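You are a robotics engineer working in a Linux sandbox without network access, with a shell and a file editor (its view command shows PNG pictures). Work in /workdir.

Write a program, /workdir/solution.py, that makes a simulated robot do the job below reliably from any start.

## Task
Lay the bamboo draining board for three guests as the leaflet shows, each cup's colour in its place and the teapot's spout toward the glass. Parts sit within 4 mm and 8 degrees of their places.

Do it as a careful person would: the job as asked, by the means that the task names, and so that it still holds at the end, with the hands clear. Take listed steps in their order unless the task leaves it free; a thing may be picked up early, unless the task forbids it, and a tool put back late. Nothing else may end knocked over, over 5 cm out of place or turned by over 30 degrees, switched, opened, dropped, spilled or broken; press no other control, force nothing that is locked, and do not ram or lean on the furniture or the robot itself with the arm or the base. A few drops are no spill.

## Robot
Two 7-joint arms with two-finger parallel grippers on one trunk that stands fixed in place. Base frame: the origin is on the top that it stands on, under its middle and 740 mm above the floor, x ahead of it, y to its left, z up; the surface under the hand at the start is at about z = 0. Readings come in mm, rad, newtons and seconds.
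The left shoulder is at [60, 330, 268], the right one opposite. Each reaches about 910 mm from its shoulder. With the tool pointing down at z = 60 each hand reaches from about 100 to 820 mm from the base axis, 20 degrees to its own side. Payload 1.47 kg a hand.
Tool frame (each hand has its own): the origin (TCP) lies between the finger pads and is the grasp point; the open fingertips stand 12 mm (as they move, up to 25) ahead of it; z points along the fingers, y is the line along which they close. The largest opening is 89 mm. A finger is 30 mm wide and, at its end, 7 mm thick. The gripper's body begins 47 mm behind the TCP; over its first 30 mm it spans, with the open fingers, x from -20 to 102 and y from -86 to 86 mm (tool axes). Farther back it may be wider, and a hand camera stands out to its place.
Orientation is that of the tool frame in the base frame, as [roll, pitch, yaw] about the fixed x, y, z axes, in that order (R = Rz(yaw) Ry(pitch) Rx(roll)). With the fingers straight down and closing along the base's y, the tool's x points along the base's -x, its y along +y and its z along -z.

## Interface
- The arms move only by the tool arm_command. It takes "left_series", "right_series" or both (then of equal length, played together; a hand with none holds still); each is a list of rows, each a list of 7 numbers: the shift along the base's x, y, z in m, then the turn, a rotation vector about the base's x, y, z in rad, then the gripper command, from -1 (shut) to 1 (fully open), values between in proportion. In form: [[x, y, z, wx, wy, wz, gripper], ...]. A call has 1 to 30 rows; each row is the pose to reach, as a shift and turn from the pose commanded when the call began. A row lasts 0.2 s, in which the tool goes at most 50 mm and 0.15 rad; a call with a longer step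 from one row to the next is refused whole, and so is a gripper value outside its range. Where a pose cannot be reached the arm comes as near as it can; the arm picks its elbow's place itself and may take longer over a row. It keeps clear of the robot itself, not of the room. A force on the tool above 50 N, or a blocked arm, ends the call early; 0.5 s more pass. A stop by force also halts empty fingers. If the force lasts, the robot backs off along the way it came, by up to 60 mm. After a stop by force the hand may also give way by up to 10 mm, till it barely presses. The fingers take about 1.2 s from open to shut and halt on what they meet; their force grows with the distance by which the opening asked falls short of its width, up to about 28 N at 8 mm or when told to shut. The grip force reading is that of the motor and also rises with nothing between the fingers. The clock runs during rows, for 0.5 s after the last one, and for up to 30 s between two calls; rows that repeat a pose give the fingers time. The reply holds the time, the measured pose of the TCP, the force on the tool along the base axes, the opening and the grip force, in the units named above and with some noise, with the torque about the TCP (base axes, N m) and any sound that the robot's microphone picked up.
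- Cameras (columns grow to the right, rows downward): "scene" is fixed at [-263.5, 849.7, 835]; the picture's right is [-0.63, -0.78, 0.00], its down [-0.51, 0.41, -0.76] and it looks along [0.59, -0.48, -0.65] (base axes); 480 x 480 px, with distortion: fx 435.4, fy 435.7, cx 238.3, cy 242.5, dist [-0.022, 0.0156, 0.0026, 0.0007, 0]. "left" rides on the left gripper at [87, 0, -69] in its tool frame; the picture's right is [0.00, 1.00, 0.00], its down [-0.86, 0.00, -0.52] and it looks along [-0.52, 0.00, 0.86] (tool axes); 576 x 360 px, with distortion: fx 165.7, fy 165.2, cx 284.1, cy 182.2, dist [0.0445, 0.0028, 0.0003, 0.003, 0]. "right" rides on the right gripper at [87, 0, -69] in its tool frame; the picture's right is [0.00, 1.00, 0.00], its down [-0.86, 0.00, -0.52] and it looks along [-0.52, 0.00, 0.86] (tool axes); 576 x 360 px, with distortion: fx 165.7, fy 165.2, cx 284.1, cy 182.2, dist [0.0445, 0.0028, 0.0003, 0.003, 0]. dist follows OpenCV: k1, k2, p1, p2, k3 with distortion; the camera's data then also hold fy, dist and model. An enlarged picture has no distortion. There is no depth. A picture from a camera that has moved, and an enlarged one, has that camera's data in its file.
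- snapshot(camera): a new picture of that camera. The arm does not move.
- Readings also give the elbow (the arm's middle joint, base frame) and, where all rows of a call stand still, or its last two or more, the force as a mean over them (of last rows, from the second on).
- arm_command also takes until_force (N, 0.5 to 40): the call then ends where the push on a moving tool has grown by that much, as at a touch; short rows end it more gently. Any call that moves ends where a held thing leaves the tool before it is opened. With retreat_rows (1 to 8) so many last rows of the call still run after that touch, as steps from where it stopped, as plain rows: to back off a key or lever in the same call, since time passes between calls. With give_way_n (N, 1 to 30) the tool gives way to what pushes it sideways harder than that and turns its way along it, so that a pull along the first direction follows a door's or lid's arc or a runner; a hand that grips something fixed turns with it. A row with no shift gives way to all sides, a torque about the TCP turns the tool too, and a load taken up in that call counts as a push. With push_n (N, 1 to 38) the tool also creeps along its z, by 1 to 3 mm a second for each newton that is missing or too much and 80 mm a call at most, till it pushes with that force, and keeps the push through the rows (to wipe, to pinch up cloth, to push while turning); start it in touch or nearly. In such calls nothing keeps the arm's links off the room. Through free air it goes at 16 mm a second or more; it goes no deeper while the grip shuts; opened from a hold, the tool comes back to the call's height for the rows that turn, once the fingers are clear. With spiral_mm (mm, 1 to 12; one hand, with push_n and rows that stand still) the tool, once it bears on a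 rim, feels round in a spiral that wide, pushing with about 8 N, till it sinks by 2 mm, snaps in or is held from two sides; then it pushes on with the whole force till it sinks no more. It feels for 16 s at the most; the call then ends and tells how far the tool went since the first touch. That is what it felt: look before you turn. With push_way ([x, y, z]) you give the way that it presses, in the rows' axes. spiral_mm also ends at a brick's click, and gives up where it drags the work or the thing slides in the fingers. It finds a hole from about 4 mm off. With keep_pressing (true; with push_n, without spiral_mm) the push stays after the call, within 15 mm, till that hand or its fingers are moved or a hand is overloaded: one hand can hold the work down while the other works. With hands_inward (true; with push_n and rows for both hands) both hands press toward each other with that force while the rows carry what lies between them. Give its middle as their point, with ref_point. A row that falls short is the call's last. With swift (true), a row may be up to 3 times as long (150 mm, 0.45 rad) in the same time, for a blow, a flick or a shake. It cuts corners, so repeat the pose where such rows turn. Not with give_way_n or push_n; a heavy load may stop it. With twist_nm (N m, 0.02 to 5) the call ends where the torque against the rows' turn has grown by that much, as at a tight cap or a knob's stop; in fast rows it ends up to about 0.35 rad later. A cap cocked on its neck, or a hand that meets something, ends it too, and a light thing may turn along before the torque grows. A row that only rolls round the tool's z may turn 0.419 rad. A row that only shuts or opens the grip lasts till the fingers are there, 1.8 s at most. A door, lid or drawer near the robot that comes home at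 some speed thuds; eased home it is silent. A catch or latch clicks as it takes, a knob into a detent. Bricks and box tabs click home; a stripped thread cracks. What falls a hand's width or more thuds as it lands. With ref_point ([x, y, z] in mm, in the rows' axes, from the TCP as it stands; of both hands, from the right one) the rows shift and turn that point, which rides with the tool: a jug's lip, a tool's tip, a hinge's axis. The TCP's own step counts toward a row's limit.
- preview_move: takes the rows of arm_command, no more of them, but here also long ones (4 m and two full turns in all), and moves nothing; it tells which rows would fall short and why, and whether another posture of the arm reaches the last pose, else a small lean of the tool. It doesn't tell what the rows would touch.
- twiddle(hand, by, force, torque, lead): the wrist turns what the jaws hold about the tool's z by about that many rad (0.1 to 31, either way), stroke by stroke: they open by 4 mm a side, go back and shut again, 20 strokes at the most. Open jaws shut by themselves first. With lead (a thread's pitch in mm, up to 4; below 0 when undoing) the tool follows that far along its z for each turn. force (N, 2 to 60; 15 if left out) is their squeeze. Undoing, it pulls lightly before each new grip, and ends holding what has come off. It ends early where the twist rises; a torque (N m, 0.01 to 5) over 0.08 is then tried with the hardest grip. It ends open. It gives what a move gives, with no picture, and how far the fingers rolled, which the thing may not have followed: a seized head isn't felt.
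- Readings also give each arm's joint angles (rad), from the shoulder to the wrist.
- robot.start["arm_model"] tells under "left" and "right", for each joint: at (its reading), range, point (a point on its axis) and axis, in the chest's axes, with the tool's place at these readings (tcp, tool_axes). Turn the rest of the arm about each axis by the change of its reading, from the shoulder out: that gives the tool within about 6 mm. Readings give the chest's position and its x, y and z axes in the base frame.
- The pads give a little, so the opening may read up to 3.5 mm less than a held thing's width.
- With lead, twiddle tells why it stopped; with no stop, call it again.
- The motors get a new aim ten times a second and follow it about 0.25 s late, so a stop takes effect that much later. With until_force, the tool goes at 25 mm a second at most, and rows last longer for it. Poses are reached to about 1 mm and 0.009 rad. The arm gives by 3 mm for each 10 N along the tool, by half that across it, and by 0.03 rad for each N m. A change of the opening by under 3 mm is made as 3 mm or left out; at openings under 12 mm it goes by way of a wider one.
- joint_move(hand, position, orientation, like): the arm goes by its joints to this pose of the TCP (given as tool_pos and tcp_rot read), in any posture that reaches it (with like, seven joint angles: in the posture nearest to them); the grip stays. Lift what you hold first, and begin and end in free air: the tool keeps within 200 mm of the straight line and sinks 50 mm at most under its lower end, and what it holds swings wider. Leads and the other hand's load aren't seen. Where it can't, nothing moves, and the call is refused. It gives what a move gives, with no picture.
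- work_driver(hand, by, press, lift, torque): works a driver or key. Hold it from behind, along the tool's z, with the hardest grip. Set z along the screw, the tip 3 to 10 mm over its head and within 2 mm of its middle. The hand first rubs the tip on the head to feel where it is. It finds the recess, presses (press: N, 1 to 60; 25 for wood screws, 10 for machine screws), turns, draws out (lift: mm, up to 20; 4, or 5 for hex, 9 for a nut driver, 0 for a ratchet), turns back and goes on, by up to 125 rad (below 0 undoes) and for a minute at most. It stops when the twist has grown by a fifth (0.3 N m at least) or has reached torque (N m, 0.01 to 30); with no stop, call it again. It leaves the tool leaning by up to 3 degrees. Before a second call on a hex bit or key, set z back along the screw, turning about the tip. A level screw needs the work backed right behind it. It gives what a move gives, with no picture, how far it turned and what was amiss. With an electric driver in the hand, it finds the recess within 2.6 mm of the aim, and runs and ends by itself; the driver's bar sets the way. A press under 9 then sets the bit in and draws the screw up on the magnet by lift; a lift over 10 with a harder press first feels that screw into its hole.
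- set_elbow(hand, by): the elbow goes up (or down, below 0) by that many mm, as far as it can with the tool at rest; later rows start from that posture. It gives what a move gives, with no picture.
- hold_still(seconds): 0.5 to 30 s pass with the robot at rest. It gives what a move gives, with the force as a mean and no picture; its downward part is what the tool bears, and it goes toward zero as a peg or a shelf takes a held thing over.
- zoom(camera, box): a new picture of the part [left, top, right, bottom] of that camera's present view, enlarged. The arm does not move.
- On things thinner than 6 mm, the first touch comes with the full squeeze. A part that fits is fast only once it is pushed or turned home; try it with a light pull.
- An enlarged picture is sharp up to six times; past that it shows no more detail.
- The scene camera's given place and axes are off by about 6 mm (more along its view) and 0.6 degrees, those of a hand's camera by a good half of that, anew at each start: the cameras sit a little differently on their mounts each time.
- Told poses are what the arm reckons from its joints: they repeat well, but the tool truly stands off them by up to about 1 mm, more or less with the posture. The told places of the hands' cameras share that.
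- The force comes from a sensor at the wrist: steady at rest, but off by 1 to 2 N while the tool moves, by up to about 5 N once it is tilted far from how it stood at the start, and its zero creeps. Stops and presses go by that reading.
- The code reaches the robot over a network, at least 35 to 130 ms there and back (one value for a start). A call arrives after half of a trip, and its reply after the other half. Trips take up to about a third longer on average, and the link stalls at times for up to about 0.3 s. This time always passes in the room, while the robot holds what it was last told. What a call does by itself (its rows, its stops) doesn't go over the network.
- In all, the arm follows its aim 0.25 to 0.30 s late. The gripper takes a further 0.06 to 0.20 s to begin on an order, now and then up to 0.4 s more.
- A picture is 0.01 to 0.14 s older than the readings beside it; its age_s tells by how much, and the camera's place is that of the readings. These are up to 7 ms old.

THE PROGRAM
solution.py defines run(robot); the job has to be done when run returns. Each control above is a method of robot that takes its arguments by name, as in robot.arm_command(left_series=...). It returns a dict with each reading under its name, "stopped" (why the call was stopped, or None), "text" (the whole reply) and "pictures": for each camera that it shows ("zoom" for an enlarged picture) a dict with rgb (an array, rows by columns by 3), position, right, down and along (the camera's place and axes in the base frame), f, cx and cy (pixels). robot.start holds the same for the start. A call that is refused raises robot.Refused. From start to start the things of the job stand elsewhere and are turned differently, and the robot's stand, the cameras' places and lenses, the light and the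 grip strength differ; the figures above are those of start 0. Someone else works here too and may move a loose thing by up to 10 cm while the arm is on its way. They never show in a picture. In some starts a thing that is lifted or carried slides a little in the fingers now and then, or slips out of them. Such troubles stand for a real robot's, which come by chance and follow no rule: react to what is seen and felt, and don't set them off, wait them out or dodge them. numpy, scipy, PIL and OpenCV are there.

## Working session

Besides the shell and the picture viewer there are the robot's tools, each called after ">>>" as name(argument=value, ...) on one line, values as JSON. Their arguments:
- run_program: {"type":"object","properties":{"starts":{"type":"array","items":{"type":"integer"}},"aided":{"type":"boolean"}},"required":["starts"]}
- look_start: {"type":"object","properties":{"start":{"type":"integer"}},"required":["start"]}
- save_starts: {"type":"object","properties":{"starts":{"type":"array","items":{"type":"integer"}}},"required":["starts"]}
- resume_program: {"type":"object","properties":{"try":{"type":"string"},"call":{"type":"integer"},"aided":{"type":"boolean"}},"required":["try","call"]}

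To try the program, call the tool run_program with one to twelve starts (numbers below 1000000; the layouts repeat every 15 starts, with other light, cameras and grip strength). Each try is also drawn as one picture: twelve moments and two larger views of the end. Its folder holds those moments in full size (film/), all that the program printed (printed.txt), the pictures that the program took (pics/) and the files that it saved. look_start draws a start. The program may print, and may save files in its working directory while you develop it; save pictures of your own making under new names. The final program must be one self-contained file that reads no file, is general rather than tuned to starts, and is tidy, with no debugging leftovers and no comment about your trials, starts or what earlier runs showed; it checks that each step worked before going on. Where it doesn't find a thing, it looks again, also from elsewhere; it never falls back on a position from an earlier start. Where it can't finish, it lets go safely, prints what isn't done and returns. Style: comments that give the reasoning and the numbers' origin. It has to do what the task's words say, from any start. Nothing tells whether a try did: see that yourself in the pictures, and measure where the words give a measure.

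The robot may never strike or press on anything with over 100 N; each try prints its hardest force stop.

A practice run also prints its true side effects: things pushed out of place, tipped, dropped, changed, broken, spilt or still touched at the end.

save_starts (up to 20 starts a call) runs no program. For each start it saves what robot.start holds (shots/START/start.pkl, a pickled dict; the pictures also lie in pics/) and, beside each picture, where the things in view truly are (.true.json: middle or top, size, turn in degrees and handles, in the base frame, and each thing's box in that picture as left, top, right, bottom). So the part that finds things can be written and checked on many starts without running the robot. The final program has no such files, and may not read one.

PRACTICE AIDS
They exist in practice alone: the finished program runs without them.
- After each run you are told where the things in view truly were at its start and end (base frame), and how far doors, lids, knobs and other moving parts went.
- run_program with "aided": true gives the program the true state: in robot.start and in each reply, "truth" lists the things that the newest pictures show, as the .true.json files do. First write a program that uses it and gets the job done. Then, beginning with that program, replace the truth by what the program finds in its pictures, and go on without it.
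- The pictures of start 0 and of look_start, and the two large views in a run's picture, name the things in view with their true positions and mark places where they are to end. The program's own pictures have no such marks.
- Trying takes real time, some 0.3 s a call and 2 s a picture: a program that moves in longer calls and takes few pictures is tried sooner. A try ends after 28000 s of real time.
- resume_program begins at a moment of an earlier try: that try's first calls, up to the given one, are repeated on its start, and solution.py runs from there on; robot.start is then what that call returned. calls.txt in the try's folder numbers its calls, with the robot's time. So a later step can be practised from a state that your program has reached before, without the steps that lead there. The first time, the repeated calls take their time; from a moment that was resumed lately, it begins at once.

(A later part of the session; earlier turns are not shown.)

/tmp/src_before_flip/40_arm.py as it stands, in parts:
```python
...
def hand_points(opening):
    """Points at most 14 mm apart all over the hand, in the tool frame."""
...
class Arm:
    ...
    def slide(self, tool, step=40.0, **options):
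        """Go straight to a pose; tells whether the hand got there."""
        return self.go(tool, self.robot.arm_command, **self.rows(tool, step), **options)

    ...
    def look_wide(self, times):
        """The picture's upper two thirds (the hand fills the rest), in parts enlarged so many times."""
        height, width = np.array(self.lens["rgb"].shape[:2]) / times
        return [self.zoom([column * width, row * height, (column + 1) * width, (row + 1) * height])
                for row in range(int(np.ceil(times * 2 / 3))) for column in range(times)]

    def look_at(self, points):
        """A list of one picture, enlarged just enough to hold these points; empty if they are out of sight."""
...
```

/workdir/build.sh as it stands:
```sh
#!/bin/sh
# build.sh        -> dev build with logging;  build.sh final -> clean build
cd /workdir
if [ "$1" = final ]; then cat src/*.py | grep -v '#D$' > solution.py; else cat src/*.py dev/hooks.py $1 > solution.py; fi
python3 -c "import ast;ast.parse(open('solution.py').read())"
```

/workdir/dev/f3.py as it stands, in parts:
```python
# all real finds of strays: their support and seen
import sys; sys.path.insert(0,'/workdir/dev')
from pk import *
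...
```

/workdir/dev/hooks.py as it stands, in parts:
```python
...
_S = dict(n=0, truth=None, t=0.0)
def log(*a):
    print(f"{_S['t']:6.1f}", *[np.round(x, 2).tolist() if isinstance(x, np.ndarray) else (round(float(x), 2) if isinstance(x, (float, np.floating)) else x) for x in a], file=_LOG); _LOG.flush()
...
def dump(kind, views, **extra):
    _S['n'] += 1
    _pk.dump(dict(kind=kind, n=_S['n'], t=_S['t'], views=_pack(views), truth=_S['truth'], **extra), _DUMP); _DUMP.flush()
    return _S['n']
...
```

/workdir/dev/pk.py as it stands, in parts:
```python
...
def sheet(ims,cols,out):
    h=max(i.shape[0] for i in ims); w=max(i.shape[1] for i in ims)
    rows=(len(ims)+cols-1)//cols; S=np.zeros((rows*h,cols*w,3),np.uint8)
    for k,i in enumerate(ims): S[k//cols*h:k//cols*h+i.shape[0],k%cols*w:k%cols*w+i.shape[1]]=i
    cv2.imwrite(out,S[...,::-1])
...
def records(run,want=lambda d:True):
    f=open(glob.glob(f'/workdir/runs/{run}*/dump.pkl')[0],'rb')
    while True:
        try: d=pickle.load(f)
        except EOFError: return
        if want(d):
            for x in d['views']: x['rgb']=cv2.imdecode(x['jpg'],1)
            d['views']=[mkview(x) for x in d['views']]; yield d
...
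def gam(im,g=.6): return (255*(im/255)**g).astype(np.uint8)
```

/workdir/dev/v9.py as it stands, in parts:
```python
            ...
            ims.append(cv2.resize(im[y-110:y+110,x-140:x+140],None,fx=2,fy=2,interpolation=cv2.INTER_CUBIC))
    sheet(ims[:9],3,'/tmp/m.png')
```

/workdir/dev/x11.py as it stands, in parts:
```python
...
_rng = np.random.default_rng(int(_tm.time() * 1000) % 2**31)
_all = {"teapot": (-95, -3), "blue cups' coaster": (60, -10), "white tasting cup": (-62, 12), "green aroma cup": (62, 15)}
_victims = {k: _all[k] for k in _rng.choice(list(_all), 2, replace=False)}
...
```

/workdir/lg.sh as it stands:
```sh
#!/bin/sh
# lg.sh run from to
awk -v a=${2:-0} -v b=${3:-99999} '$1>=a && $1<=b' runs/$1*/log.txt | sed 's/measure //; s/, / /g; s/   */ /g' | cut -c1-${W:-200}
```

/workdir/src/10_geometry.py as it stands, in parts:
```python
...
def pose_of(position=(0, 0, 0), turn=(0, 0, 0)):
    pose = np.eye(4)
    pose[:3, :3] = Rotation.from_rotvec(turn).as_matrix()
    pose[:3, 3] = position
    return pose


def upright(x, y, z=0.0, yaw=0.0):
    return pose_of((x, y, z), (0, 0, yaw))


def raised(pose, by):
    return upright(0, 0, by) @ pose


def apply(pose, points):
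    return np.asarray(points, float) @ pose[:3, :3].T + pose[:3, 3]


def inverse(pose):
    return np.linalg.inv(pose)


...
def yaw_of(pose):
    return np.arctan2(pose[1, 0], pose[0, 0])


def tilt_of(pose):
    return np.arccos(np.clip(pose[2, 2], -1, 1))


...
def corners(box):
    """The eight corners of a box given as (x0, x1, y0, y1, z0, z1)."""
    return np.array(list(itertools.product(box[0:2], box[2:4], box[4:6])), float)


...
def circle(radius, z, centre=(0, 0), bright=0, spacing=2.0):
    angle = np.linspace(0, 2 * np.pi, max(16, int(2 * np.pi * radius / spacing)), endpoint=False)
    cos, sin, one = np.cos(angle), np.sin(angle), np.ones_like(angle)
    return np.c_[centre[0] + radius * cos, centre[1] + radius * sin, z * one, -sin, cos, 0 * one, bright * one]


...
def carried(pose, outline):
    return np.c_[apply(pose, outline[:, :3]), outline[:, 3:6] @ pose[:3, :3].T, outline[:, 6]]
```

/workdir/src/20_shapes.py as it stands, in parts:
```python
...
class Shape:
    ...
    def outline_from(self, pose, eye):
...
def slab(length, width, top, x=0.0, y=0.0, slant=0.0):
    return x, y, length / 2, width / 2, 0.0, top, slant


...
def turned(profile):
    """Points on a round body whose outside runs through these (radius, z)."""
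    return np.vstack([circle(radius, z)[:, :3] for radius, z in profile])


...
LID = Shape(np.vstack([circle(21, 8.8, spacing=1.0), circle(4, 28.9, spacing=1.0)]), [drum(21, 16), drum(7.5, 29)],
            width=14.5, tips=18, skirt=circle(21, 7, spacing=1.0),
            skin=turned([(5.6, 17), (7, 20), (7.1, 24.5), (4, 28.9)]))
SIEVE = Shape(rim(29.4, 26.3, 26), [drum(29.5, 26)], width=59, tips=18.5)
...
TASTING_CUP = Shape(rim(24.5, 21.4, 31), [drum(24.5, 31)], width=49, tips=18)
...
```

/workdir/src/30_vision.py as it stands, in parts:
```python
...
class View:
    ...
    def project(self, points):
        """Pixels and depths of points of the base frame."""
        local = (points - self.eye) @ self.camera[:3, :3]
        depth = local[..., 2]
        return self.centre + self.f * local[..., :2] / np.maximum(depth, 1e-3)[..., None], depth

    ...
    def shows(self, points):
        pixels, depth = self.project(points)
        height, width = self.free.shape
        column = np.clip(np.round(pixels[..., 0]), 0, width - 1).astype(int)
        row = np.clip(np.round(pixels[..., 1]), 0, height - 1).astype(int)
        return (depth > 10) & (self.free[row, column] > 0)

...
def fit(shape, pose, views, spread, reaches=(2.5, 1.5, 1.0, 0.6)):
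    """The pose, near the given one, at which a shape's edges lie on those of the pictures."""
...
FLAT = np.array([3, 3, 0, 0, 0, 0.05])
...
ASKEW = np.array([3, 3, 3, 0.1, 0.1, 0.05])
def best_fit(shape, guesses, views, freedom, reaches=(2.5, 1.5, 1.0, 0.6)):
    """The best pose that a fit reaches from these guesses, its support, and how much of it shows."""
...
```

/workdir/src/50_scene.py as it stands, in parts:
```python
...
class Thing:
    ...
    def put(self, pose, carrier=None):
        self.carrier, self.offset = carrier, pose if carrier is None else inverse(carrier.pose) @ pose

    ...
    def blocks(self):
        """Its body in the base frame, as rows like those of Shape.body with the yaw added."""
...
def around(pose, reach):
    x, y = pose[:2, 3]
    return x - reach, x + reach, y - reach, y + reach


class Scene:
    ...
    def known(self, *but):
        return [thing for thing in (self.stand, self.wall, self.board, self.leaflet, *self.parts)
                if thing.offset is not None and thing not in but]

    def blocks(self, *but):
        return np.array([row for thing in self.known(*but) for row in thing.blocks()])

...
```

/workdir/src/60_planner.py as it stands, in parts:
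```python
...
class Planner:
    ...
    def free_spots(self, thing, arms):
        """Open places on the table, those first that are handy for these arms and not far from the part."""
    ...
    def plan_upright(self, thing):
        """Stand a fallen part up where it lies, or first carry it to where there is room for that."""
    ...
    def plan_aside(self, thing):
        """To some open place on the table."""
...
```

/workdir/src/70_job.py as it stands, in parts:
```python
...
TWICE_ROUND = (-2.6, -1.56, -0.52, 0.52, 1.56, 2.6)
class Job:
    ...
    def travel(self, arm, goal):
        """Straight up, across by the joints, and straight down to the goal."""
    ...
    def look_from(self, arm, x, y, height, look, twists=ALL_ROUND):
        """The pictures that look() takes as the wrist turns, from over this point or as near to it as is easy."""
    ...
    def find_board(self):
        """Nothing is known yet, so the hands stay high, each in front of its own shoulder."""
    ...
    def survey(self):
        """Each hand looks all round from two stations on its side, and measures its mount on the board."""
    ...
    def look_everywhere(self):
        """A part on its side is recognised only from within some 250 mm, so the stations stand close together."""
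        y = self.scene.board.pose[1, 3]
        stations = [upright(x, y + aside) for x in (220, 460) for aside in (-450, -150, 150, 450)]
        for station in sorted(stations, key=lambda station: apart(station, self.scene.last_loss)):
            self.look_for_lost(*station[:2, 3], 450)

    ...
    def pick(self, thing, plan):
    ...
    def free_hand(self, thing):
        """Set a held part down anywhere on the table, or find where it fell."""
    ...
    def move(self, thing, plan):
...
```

View /workdir/runs/027_start203/film.png

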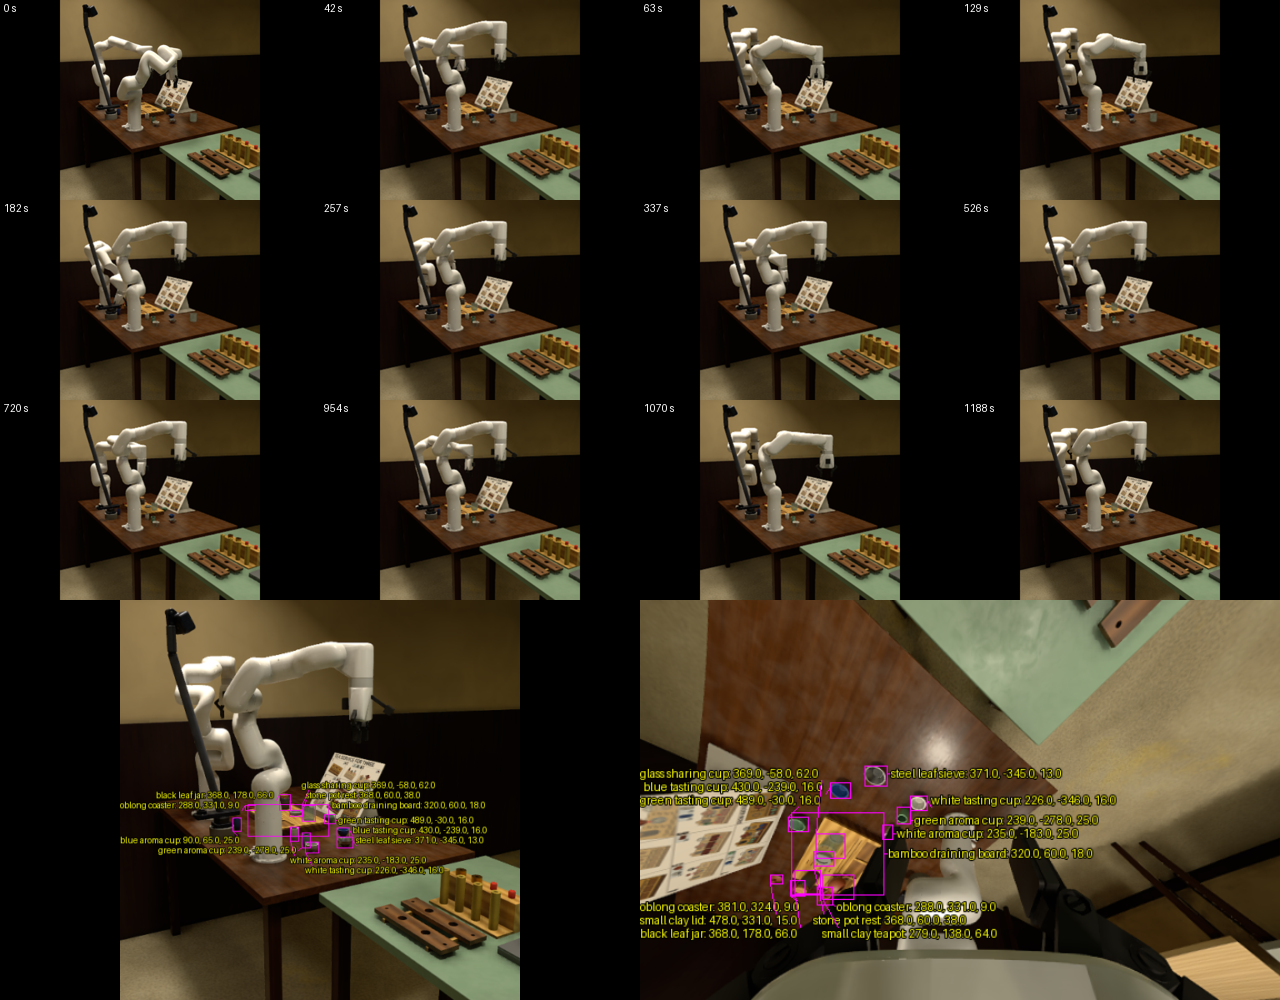

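```bash
cd /workdir; cat > dev/u1.py <<'E'
import sys; sys.path.insert(0,'/workdir/dev')
from pk import *
ims=[]
for d in records('027_start199', lambda d: d['t']>1800 and (d['kind']=='find' or d.get('name')=='white tasting cup')):
    c=np.array([340,-307,16.])
    k=0
    for v in d['views']:
        if v.shows(c[None])[0]:
            px,z=v.project(c[None]); r=int(45*v.f/z[0]); x,y=px[0].astype(int)
            crop=v.rgb[max(0,y-r):y+r,max(0,x-r):x+r]
            if min(crop.shape[:2])>1.6*r and k<2:
                im=cv2.resize(crop,(240,240),interpolation=cv2.INTER_CUBIC); cv2.putText(im,f"{d['n']} {d['kind']} {r}",(5,18),0,.5,(255,255,0),1); ims.append(im); k+=1
print(len(ims)); sheet(ims[:20],5,'/tmp/m.png')
E
python3 dev/u1.py
```

```text
22
```

View /tmp/m.png

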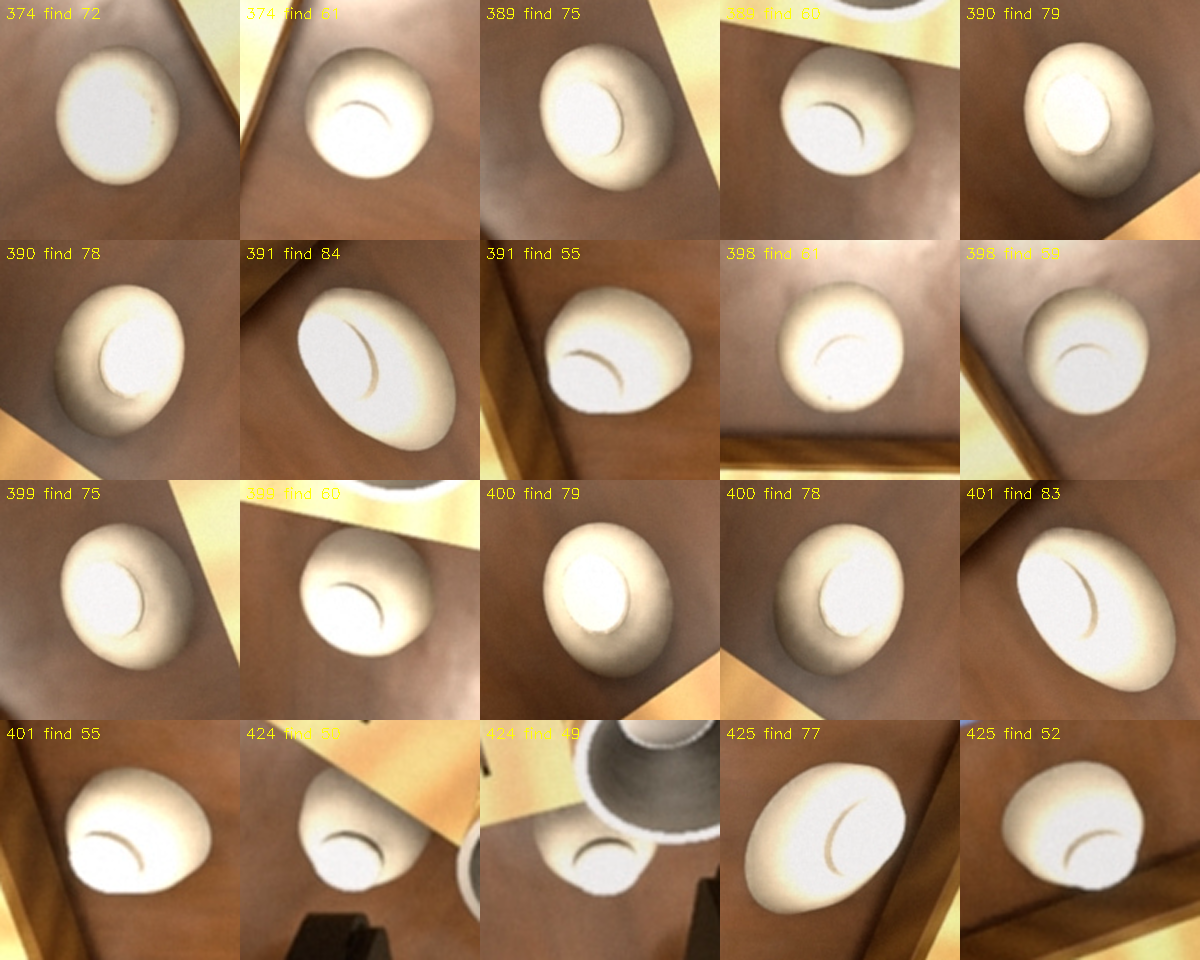

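```bash
cd /workdir; cat > dev/x13.py <<'E'

# dev only: tip bowls over by a given angle, let go, and log how they come to rest
import dataclasses as _dc
def _truth_of(job, arm, thing, near):
    arm.look_wide(1); key = ' '.join(thing.name.split()[-3:]) if 'cup' in thing.name else thing.name
    T = [t for t in _S['truth'] if key in t['name']]
    return T[0] if T else None
def _tumble(job, thing, angle, drop):
    kind = thing.kind; width = 42 if kind is LID else kind.width
    fake = _dc.replace(kind, slant=(0, 21, -np.pi / 3), width=width)
    for _ in range(3):
        thing.shape = fake
        plan = job.planner.plan_upright(thing)
        if plan.arm is None or plan.spot is not None:
            thing.shape = kind
            p = job.planner.plan_aside(thing)
            if plan.spot is not None: p.spot = plan.spot
            job.move(thing, p); continue
        break
    arm = plan.arm
    job.pick(thing, plan)
    grip = inverse(thing.offset); tilted = pose_of(turn=(0, -angle, 0))
    pts = turned([(12, 0), (kind.radius, kind.height)]) if kind is not LID else turned([(15, 0), (21, 8), (6, 29)])
    tilted = raised(tilted, -apply(tilted, pts)[:, 2].min())
    tilted = upright(*-apply(tilted, (0, 0, 15))[:2]) @ tilted
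    low = apply(tilted @ grip, hand_points(round(width + 10)))[:, 2].min()
    up = max(drop, 5 - low); blocks = job.scene.blocks(thing)
    options = [(job.planner.strain(arm, tool, 50, width + 10, blocks), tool, spot) for spot in job.planner.free_spots(thing, [arm]) for yaw in np.arange(0, 6.28, .26)
               for tool in [raised(spot @ upright(0, 0, 0, yaw) @ tilted @ grip, up)]]
    strain, tool, spot = min(options, key=lambda o: o[0])
    job.travel(arm, raised(tool, 50)); arm.slide(raised(tool, -3), 4, until_force=4)
    log('DROP', thing.name, 'angle', np.degrees(angle), 'up', up, 'strain', strain, 'opening', arm.opening, bool(arm.stopped))
    arm.grip(width + 10); arm.slide(raised(arm.aim, 50), 12)
    thing.shape = kind; thing.put(spot)
    views = job.look_from(arm, *spot[:2, 3], 200, lambda: arm.look_at(corners((*around(spot, 70), 0, 40))))
    dump('rest', views, name=thing.name)
    key = thing.name
    T = [t for t in _S['truth'] if key in t['name']]
    t = T[0]; log('LANDED', t['name'], np.array(t['centre']) - spot[:3, 3], 'tilt', t.get('tilt')); print(thing.name, round(np.degrees(angle)), 'up', round(up), '-> tilt', t.get('tilt'))
    thing.put(upright(*t['centre'][:2]))
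    if t.get('tilt', 0) > 5:
        views = job.look_from(arm, *t['centre'][:2], 300, lambda: arm.look_wide(3), TWICE_ROUND)
        dump('find', views, area=around(thing.pose, 300), names=[thing.name], known={t.name: t.pose for t in job.scene.known(thing)})
    return t.get('tilt', 0) <= 5
def _work(self):
    self.find_board(); self.survey(); self.look_everywhere()
    P = {p.name: p for p in self.scene.parts}
    for name, trials in (('green tasting cup', ((90, 0), (100, 10), (135, 0))), ('sieve', ((90, 0), (100, 10), (135, 0))), ('blue tasting cup', ((80, 0), (135, 0))), ('lid', ((45, 0), (90, 0), (130, 0)))):
        for angle, drop in trials:
            try:
                if not _tumble(self, P[name], np.radians(angle), drop): break
            except Trouble as t:
                log('TROUBLE tumble', t); print(name, angle, t)
                if isinstance(P[name].carrier, Arm): self.free_hand(P[name])
                P[name].shape = P[name].kind
                if P[name].offset is None: break
Job.work = _work
E
./build.sh dev/x13.py
```

```text
(no output)
```

>>> run_program(starts=[204,208], aided=true)

```text
start 204: the program ran to its end; ended at 704 s after 621 calls; force stops 0; side effects: none; picture: runs/028_start204/film.png
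truly, at the start (base frame, mm): bamboo draining board middle [320.0, 160.0, 18.0], turned -90.0 degrees; green tasting cup middle [162.0, -116.0, 16.0], turned -67.0 degrees; oblong coaster middle [262.0, 580.0, 9.0], turned -89.0 degrees; white aroma cup middle [268.0, -59.0, 25.0], turned -18.0 degrees; white tasting cup middle [378.0, -132.0, 16.0], turned 13.0 degrees; oblong coaster middle [354.0, 463.0, 9.0], turned -100.0 degrees; blue aroma cup middle [231.0, -251.0, 25.0], turned -144.0 degrees; blue tasting cup middle [367.0, -374.0, 16.0], turned 110.0 degrees; stone pot rest middle [253.0, 398.0, 9.0], turned -180.0 degrees; small clay teapot middle [506.0, 581.0, 25.0], turned -87.0 degrees; small clay lid middle [524.0, 409.0, 15.0], turned 95.0 degrees; glass sharing cup middle [530.0, -144.0, 33.0], turned -176.0 degrees; steel leaf sieve middle [283.0, -155.0, 13.0], turned 87.0 degrees; black leaf jar middle [491.0, 116.0, 37.0], turned 99.0 degrees; leaflet middle [644.0, 160.0, 133.0], turned -90.0 degrees
truly, at the end (base frame, mm): bamboo draining board middle [320.0, 160.0, 18.0], turned -90.0 degrees; green tasting cup middle [396.0, 546.0, 18.0], turned 40.0 degrees; oblong coaster middle [262.0, 580.0, 9.0], turned -89.0 degrees; white aroma cup middle [314.0, -44.0, 16.0], turned -73.0 degrees; white tasting cup middle [378.0, -132.0, 16.0], turned 13.0 degrees; oblong coaster middle [354.0, 463.0, 9.0], turned -100.0 degrees; blue aroma cup middle [231.0, -251.0, 25.0], turned -144.0 degrees; blue tasting cup middle [376.0, -370.0, 18.0], turned 136.0 degrees; stone pot rest middle [253.0, 398.0, 9.0], turned -180.0 degrees; small clay teapot middle [506.0, 581.0, 25.0], turned -87.0 degrees; small clay lid middle [351.0, 720.0,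 13.0], turned -174.0 degrees; glass sharing cup middle [530.0, -144.0, 33.0], turned -176.0 degrees; steel leaf sieve middle [200.0, 711.0, 13.0], turned -98.0 degrees; black leaf jar middle [491.0, 116.0, 37.0], turned 99.0 degrees
green tasting cup 90 no clear way for the right hand
green tasting cup 100 things have moved round the green tasting cup
green tasting cup 135 up 108 -> tilt 57
sieve 90 no clear way for the left hand
sieve 100 the sieve is not where it was
sieve 135 no clear way for the left hand
blue tasting cup 80 the blue tasting cup is not where it was
lid 45 up 109 -> tilt 0
lid 90 no clear way for the left hand
lid 130 up 76 -> tilt 130
Not done: leaf jar, pot rest, glass, teapot, sieve, lid, green cups' coaster, white cups' coaster, blue cups' coaster, green aroma cup, white aroma cup, blue aroma cup, green tasting cup, white tasting cup, blue tasting cup

start 208: the program ran to its end; ended at 607 s after 503 calls; force stops 1, the hardest at 50 N; side effects: none; picture: runs/028_start208/film.png
truly, at the start (base frame, mm): bamboo draining board middle [294.0, 96.0, 18.0], turned -83.0 degrees; oblong coaster middle [186.0, 392.0, 9.0], turned -41.0 degrees; green aroma cup middle [495.0, -50.0, 25.0], turned 140.0 degrees; green tasting cup middle [300.0, -470.0, 16.0], turned 31.0 degrees; oblong coaster middle [483.0, 161.0, 9.0], turned -97.0 degrees; white aroma cup middle [318.0, -258.0, 25.0], turned 8.0 degrees; white tasting cup middle [443.0, -168.0, 16.0], turned -112.0 degrees; oblong coaster middle [522.0, 343.0, 9.0], turned 108.0 degrees; blue aroma cup middle [236.0, -200.0, 25.0], turned -38.0 degrees; blue tasting cup middle [603.0, -211.0, 16.0], turned 51.0 degrees; stone pot rest middle [333.0, 399.0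, 9.0], turned -165.0 degrees; small clay teapot middle [364.0, 515.0, 25.0], turned -112.0 degrees; small clay lid middle [480.0, 522.0, 15.0], turned 19.0 degrees; glass sharing cup middle [274.0, -367.0, 33.0], turned -139.0 degrees; steel leaf sieve middle [511.0, -342.0, 13.0], turned 142.0 degrees; black leaf jar middle [51.0, -92.0, 37.0], turned 152.0 degrees
truly, at the end (base frame, mm): bamboo draining board middle [295.0, 91.0, 18.0], turned -84.0 degrees; oblong coaster middle [186.0, 392.0, 9.0], turned -41.0 degrees; green aroma cup middle [495.0, -50.0, 25.0], turned 140.0 degrees; green tasting cup middle [501.0, -478.0, 16.0], turned -25.0 degrees; oblong coaster middle [483.0, 161.0, 9.0], turned -97.0 degrees; white aroma cup middle [318.0, -258.0, 25.0], turned 8.0 degrees; white tasting cup middle [443.0, -168.0, 16.0], turned -112.0 degrees; oblong coaster middle [522.0, 343.0, 9.0], turned 108.0 degrees; blue aroma cup middle [236.0, -200.0, 25.0], turned -38.0 degrees; blue tasting cup middle [530.0, -283.0, 16.0], turned 66.0 degrees; stone pot rest middle [333.0, 399.0, 9.0], turned -165.0 degrees; small clay teapot middle [361.0, 504.0, 25.0], turned -75.0 degrees; small clay lid middle [460.0, 389.0, 13.0], turned -76.0 degrees; glass sharing cup middle [274.0, -367.0, 33.0], turned -139.0 degrees; steel leaf sieve middle [288.0, 664.0, 13.0], turned -112.0 degrees; black leaf jar middle [51.0, -92.0, 37.0], turned 152.0 degrees
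green tasting cup 90 no clear way for the right hand
green tasting cup 100 no clear way for the right hand
green tasting cup 135 the green tasting cup is not where it was
sieve 90 the left arm stopped on its way
sieve 100 the left arm finds no way
sieve 135 the left arm finds no way
blue tasting cup 80 no clear way for the right hand
blue tasting cup 135 the left arm finds no way
lid 45 up 19 -> tilt 0
lid 90 up 20 -> tilt 130
Not done: leaf jar, pot rest, glass, teapot, sieve, lid, green cups' coaster, white cups' coaster, blue cups' coaster, green aroma cup, white aroma cup, blue aroma cup, green tasting cup, white tasting cup, blue tasting cup
```

```bash
cd /workdir; W=250 ./lg.sh 028_start204 120 330 | grep -vE "inspect|moved \[" | head -60
```

```text
 129.5 travel right [[553.9 1.08 234.51 2.1 0.0] [233.37 1.17 234.51 -1.17 -1.05]]
 165.7 gripped 48.4 offset [-18.42 0.72 22.1]
 166.9 TROUBLE tumble no clear way for the right hand
 166.9 travel right [[232.51 1.17 240.92 -1.17 -1.05] [417.4 0.19 240.92 0.0 -1.05]]
 200.4 REFUSED joint_move it found no way there; nothing moved {'position': [470.0 -251.3 240.92] 'orientation': [3.14 -1.05 0.19]}
 200.4 travel right [[324.96 0.68 240.92 -0.59 -1.05] [430.0 0.68 240.92 -0.59 -1.05] [430.0 -0.03 150.0 0.0 -1.05] [410.05 -0.03 150.0 0.0 -1.05]]
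 216.5 travel right [[410.46 -0.03 114.4 0.0 -1.05] [420.46 -0.03 300.0 2.6 0.0]]
 225.6 travel right [[420.46 -0.03 300.0 2.6 0.0] [420.46 -0.03 300.0 1.56 0.0]]
 229.0 travel right [[420.46 -0.03 300.0 1.56 0.0] [420.46 -0.03 300.0 0.52 0.0]]
 232.4 travel right [[420.46 -0.03 300.0 0.52 0.0] [420.46 -0.03 300.0 -0.52 0.0]]
 235.8 travel right [[420.46 -0.03 300.0 -0.52 0.0] [420.46 -0.03 300.0 -1.56 0.0]]
 239.1 travel right [[420.46 -0.03 300.0 -1.56 0.0] [420.46 -0.03 300.0 -2.6 0.0]]
 242.5 candidates [(np.float64(0.99) False [481.0 -342.0 0.0])]
 242.5 find 6 [('green tasting cup' [481.0 -342.0 0.0])]
 242.5 travel right [[420.46 -0.03 300.0 -2.6 0.0] [418.9 -0.01 99.51 -1.3 -1.05]]
 250.3 candidates [(np.float64(0.51) False [453.0 -391.0 0.0])]
 250.3 find 8 [('blue tasting cup' [453.0 -391.0 0.0])]
 250.3 TROUBLE tumble things have moved round the green tasting cup
 250.3 travel right [[418.9 -0.01 99.51 -1.3 -1.05] [330.0 -0.9 450.0 0.0 0.0]]
 259.3 travel left [[330.0 0.9 450.0 0.0 0.0] [430.0 0.9 450.0 0.0 0.0] [430.0 -1.0 114.51 -0.83 -1.05] [785.08 -1.0 114.51 -0.83 -1.05]]
 281.1 gripped 48.4 offset [-18.37 0.47 21.44]
 282.3 travel left [[786.9 -1.0 210.84 -0.83 -1.05] [330.0 -1.0 210.84 -0.83 -1.05] [330.0 0.31 210.84 1.06 1.84] [395.24 0.31 210.84 1.06 1.84]]
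 312.8 DROP green tasting cup angle 135.0 up 107.52 strain 0.15 opening 48.4 False
 314.1 SOUND heard: thud
 315.7 travel left [[395.24 0.31 206.97 1.06 1.84] [395.17 0.28 206.97 2.1 0.0]]
 323.9 travel left [[395.17 0.28 200.0 2.1 0.0] [395.17 0.28 200.0 -0.0 0.0]]
 328.0 travel left [[395.17 0.28 200.0 -0.0 0.0] [395.17 0.28 200.0 -2.1 0.0]]
```

```bash
cd /workdir; grep -n -B8 -A3 "STOPPED" runs/028_start208/log.txt | cut -c1-260 | head -60
```

```text
59- 243.0   travel right [[441.88, -0.38, 300.0, 0.52, 0.0], [441.88, -0.38, 300.0, -0.52, 0.0]]
60- 246.9   travel right [[441.88, -0.38, 300.0, -0.52, 0.0], [441.88, -0.38, 300.0, -1.56, 0.0]]
61- 250.8   travel right [[441.88, -0.38, 300.0, -1.56, 0.0], [441.88, -0.38, 300.0, -2.6, 0.0]]
62- 254.8    candidates [(np.float64(0.99), False, [501.0, -479.0, 0.0])]
63- 254.8    find 11 [('green tasting cup', [501.0, -479.0, 0.0])]
64- 254.8 TROUBLE tumble the green tasting cup is not where it was
65- 254.8   travel right [[441.88, -0.38, 300.0, -2.6, 0.0], [330.0, -0.9, 450.0, 0.0, 0.0]]
66- 264.2   travel left [[330.0, 0.9, 450.0, 0.0, 0.0], [430.0, 0.9, 450.0, 0.0, 0.0], [430.0, -0.97, 93.12, -0.6, -1.05], [802.58, -0.97, 93.12, -0.6, -1.05]]
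67: 277.1 STOPPED joint_move stopped (left hand): the force on the tool passed its limit at 50 N (the readings are from after the stop); the commanded pose is now the measured one
68- 277.1 TROUBLE tumble the left arm stopped on its way
69- 278.9   travel left [[507.84, -0.9, 99.4, -0.63, -0.67], [802.58, -0.97, 99.4, -0.6, -1.05]]
70- 286.0    measure 12 sieve moved [0.81, 1.77, 0.0] tilt 0.0 yaw 0.0 sup 0.99 seen 1.0 err [1.0, 1.8, 0.0] ttilt 0
```

```bash
cd /workdir; cat > dev/u2.py <<'E'
import sys; sys.path.insert(0,'/workdir/dev')
from pk import *
ims=[]
for run in sys.argv[1:]:
  for d in records(run, lambda d: d['kind']=='rest'):
    t=[t for t in d['truth'] if d['name'] in t['name']][0]
    print(run,d['n'],d['name'],t)
    if t.get('tilt',0)<5: continue
    c=np.array(t['centre'])
    for v in d['views']:
        if v.shows(c[None])[0]:
            px,z=v.project(c[None]); r=int(45*v.f/z[0]); x,y=px[0].astype(int)
            crop=v.rgb[max(0,y-r):y+r,max(0,x-r):x+r]
            im=cv2.resize(gam(crop,.7),(300,300),interpolation=cv2.INTER_CUBIC); cv2.putText(im,f"{d['n']} {d['name']} {t.get('tilt')}",(5,18),0,.5,(255,255,0),1); ims.append(im)
print(len(ims)); sheet(ims[:12],3,'/tmp/m.png')
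E
python3 dev/u2.py 028_start204 028_start208
```

```text
028_start204 14 green tasting cup {'name': 'green tasting cup', 'centre': [396.0, 546.0, 18.0], 'size': [49.0, 49.0, 31.0], 'yaw': 40.0, 'tilt': 57, 'foot_top_z': [-19.0, 56.0]}
028_start204 40 lid {'name': 'small clay lid', 'centre': [478.0, 778.0, 15.0], 'size': [42.0, 42.0, 29.0], 'yaw': 123.0, 'tilt': 0, 'foot_top_z': [0.0, 29.0]}
028_start204 47 lid {'name': 'small clay lid', 'centre': [351.0, 720.0, 13.0], 'size': [42.0, 42.0, 29.0], 'yaw': -174.0, 'tilt': 130, 'foot_top_z': [-19.0, 44.0]}
028_start208 28 lid {'name': 'small clay lid', 'centre': [441.0, 602.0, 15.0], 'size': [42.0, 42.0, 29.0], 'yaw': -59.0, 'tilt': 0, 'foot_top_z': [0.0, 29.0]}
028_start208 33 lid {'name': 'small clay lid', 'centre': [460.0, 389.0, 13.0], 'size': [42.0, 42.0, 29.0], 'yaw': -76.0, 'tilt': 130, 'foot_top_z': [-18.0, 43.0]}
8
```

View /tmp/m.png

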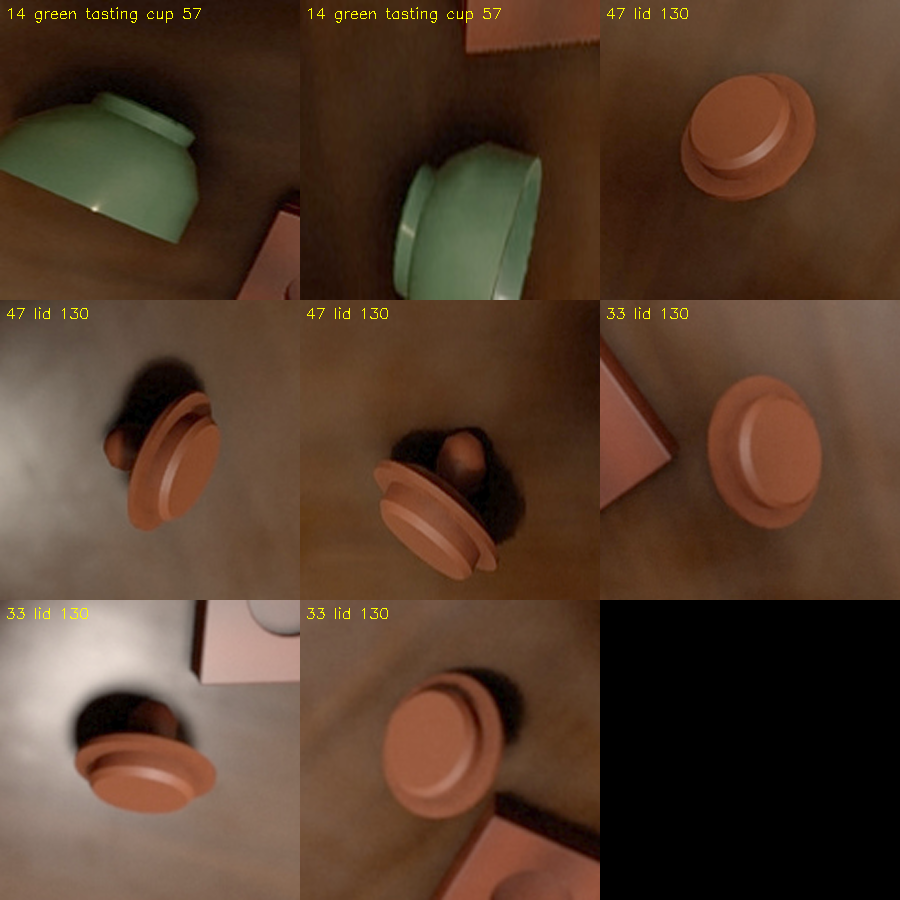

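```bash
cd /workdir; cat > dev/u3.py <<'E'
# overlay a profile on side views
import sys; sys.path.insert(0,'/workdir/dev')
from pk import *
def tiltshape(shape, side, tilt, edges=None):
    stands = pose_of(turn=(0, tilt, 0)) @ pose_of((0, 0, -shape.height / 2))
    stands = raised(stands, -apply(stands, turned(side))[:, 2].min())
    skin = apply(stands, turned(side))
    return Shape(carried(stands, shape.edges if edges is None else edges), [slab(50,50,40)], skin=skin, period=2*np.pi)
def crop(v,c,outs,R=38,S=400):
    px,z=v.project(c[None]); r=R*v.f/z[0]; k=S/(2*r); o=px[0]-r
    M=np.array([[k,0,-o[0]*k],[0,k,-o[1]*k]]); im=cv2.warpAffine(gam(v.rgb,.6),M,(S,S),flags=cv2.INTER_CUBIC)
    for out in outs:
        p,_=v.project(out[:,:3])
        for q in (p-o)*k: cv2.circle(im,tuple(np.round(q*16).astype(int)),14,(255,0,0),-1,cv2.LINE_AA,4)
    return im
if __name__=='__main__':
    side=[(13,0),(13,3.5),(20.3,11.5),(23.6,21),(24.5,31)]
    sh=tiltshape(TASTING_CUP,side,np.radians(57)); ims=[]
    for d in records('028_start204',lambda d:d['n'] in (14,15)):
        c=np.array([396,546,18.]); views=[v for v in d['views'] if v.shows(c[None])[0]]
        best=best_fit(sh,[fit(sh,upright(396,546,0,y),views,3*FLAT,(8,5,3)) for y in np.arange(0,6.28,.3)],views,ASKEW)
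        print(d['n'],len(views),best[0][:3,3],np.degrees(yaw_of(best[0])),np.degrees(tilt_of(best[0])),best[1:])
        ims+=[crop(v,c,[sh.outline_from(best[0],v.eye)[::2]]) for v in views[:4]]
    for d in records('028_start204',lambda d:d['kind']=='find' and 'sieve' in d['names'] and d['n']<3):
        c=np.array([283,-155,13.]); views=[v for v in d['views'] if v.shows(c[None])[0]]
        views.sort(key=lambda v:(v.eye-c)[2]/np.linalg.norm(v.eye-c))
        p=fit(SIEVE,upright(283,-155),views,FLAT)
        ims+=[crop(v,c,[SIEVE.outline_from(p,v.eye)[::3]],45) for v in views[:3]]
    sheet(ims,3,'/tmp/m.png')
E
python3 dev/u3.py
```

```text
14 2 [394.35679805 546.42092635  -2.12518963] 160.94907726409173 0.6110302600256424 (np.float64(0.729287771169245), 1.4291666666666667)
15 6 [394.50172691 545.3931309   -1.01230661] 160.32768836510127 0.8647864539324205 (np.float64(0.7580517248034934), 5.038585209003215)
```

View /tmp/m.png

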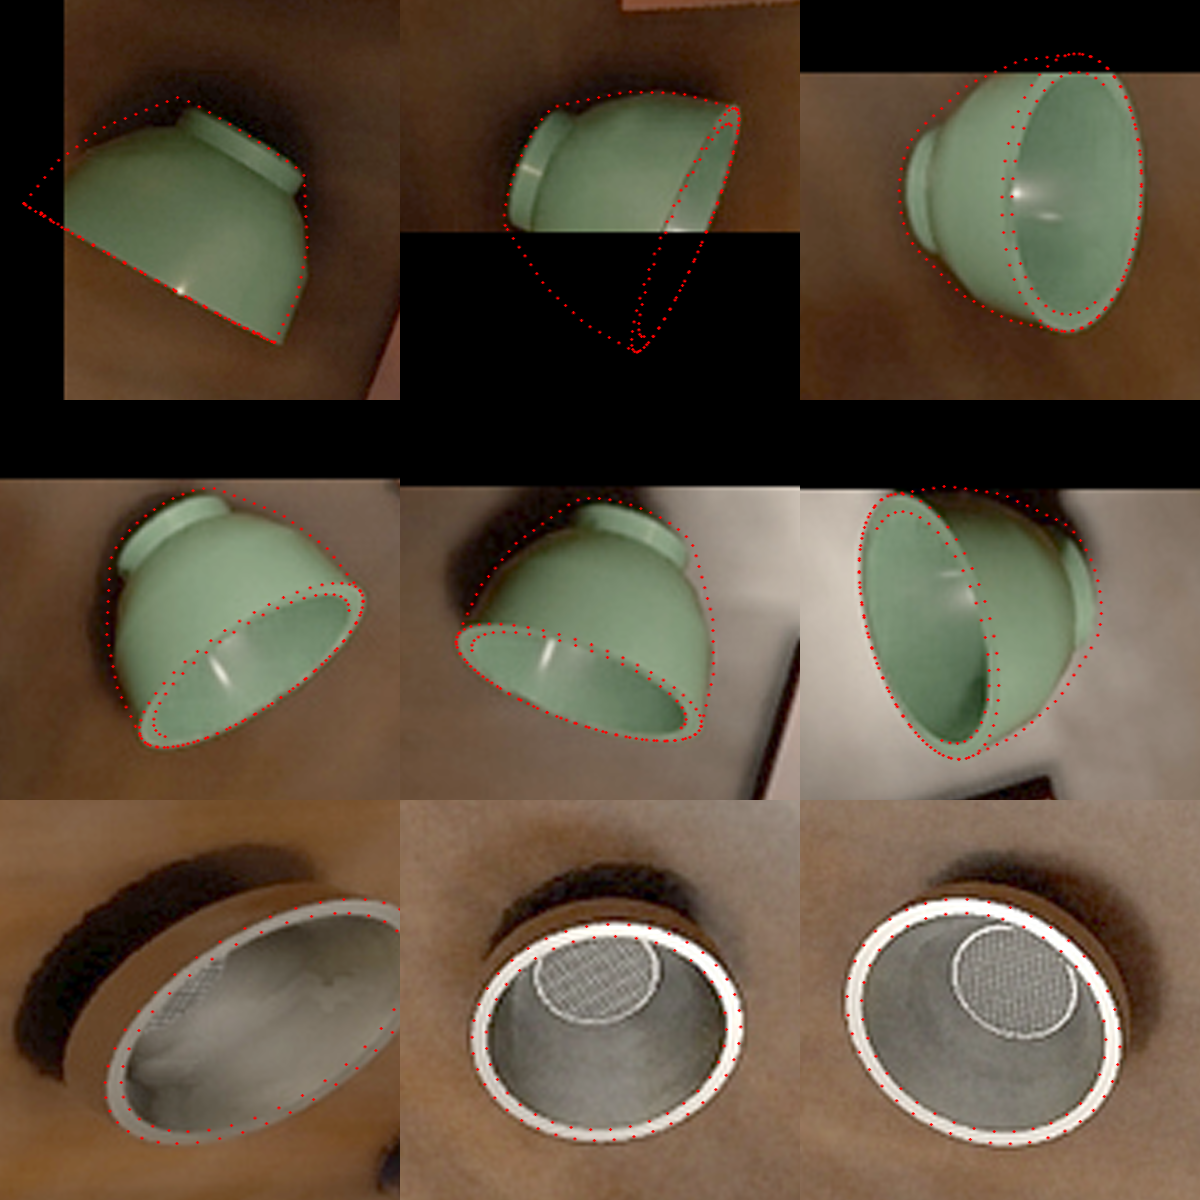

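```bash
cd /workdir; cat > dev/u4.py <<'E'
import sys; sys.path.insert(0,'/workdir/dev')
from u3 import *
data=[]
for d in records('028_start204',lambda d:d['n'] in (14,15)):
    c=np.array([396,546,18.]); data.append((57,upright(394.4,546,0,np.radians(160.5)),[v for v in d['views'] if v.shows(c[None])[0]]))
for d in records('027_start199',lambda d:d['n'] in (374,390)):
    c=np.array([340,-307,16.]); data.append((180,upright(340,-307),[v for v in d['views'] if v.shows(c[None])[0]]))
def score(p,verbose=False):
    side=[(p[0],0),(p[1],p[2]),(p[3],p[4]),(24.5,31)]; out=[]
    for tilt,pose,views in data:
        sh=tiltshape(TASTING_CUP,side,np.radians(tilt),circle(p[0],0) if tilt>100 else None)
        b=best_fit(sh,[pose],views,ASKEW,(2.5,1.5,1)); out.append(b[1])
        if verbose: print(tilt,b[0][:3,3].round(1),np.round(b[1:],2))
    return np.mean(out)
p=np.array([12,19,11,23,21.]); best=score(p)
for step in (1,.5):
  for it in range(2):
    for k in range(5):
        for s in (step,-step):
            q=p.copy(); q[k]+=s*(2 if k in (2,4) else 1); sc=score(q)
            if sc>best: best,p=sc,q; break
    print(p,best)
score(p,True)
E
time python3 dev/u4.py
```

```text
[11. 18. 13. 23. 21.] 0.7765577042091163
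[11. 19. 13. 22. 19.] 0.7810715287561893
[11. 19. 13. 22. 19.] 0.7810715287561893
[11. 19. 13. 22. 19.] 0.7810715287561893
57 [3.944e+02 5.455e+02 4.000e-01] [0.8  1.46]
57 [394.5 545.3   1. ] [0.83 5.08]
180 [ 338.9 -307.3    0.4] [0.75 5.51]
180 [ 338.9 -307.9    1.2] [0.75 5.8 ]
real	0m11.791s
user	0m19.156s
sys	0m0.787s
```

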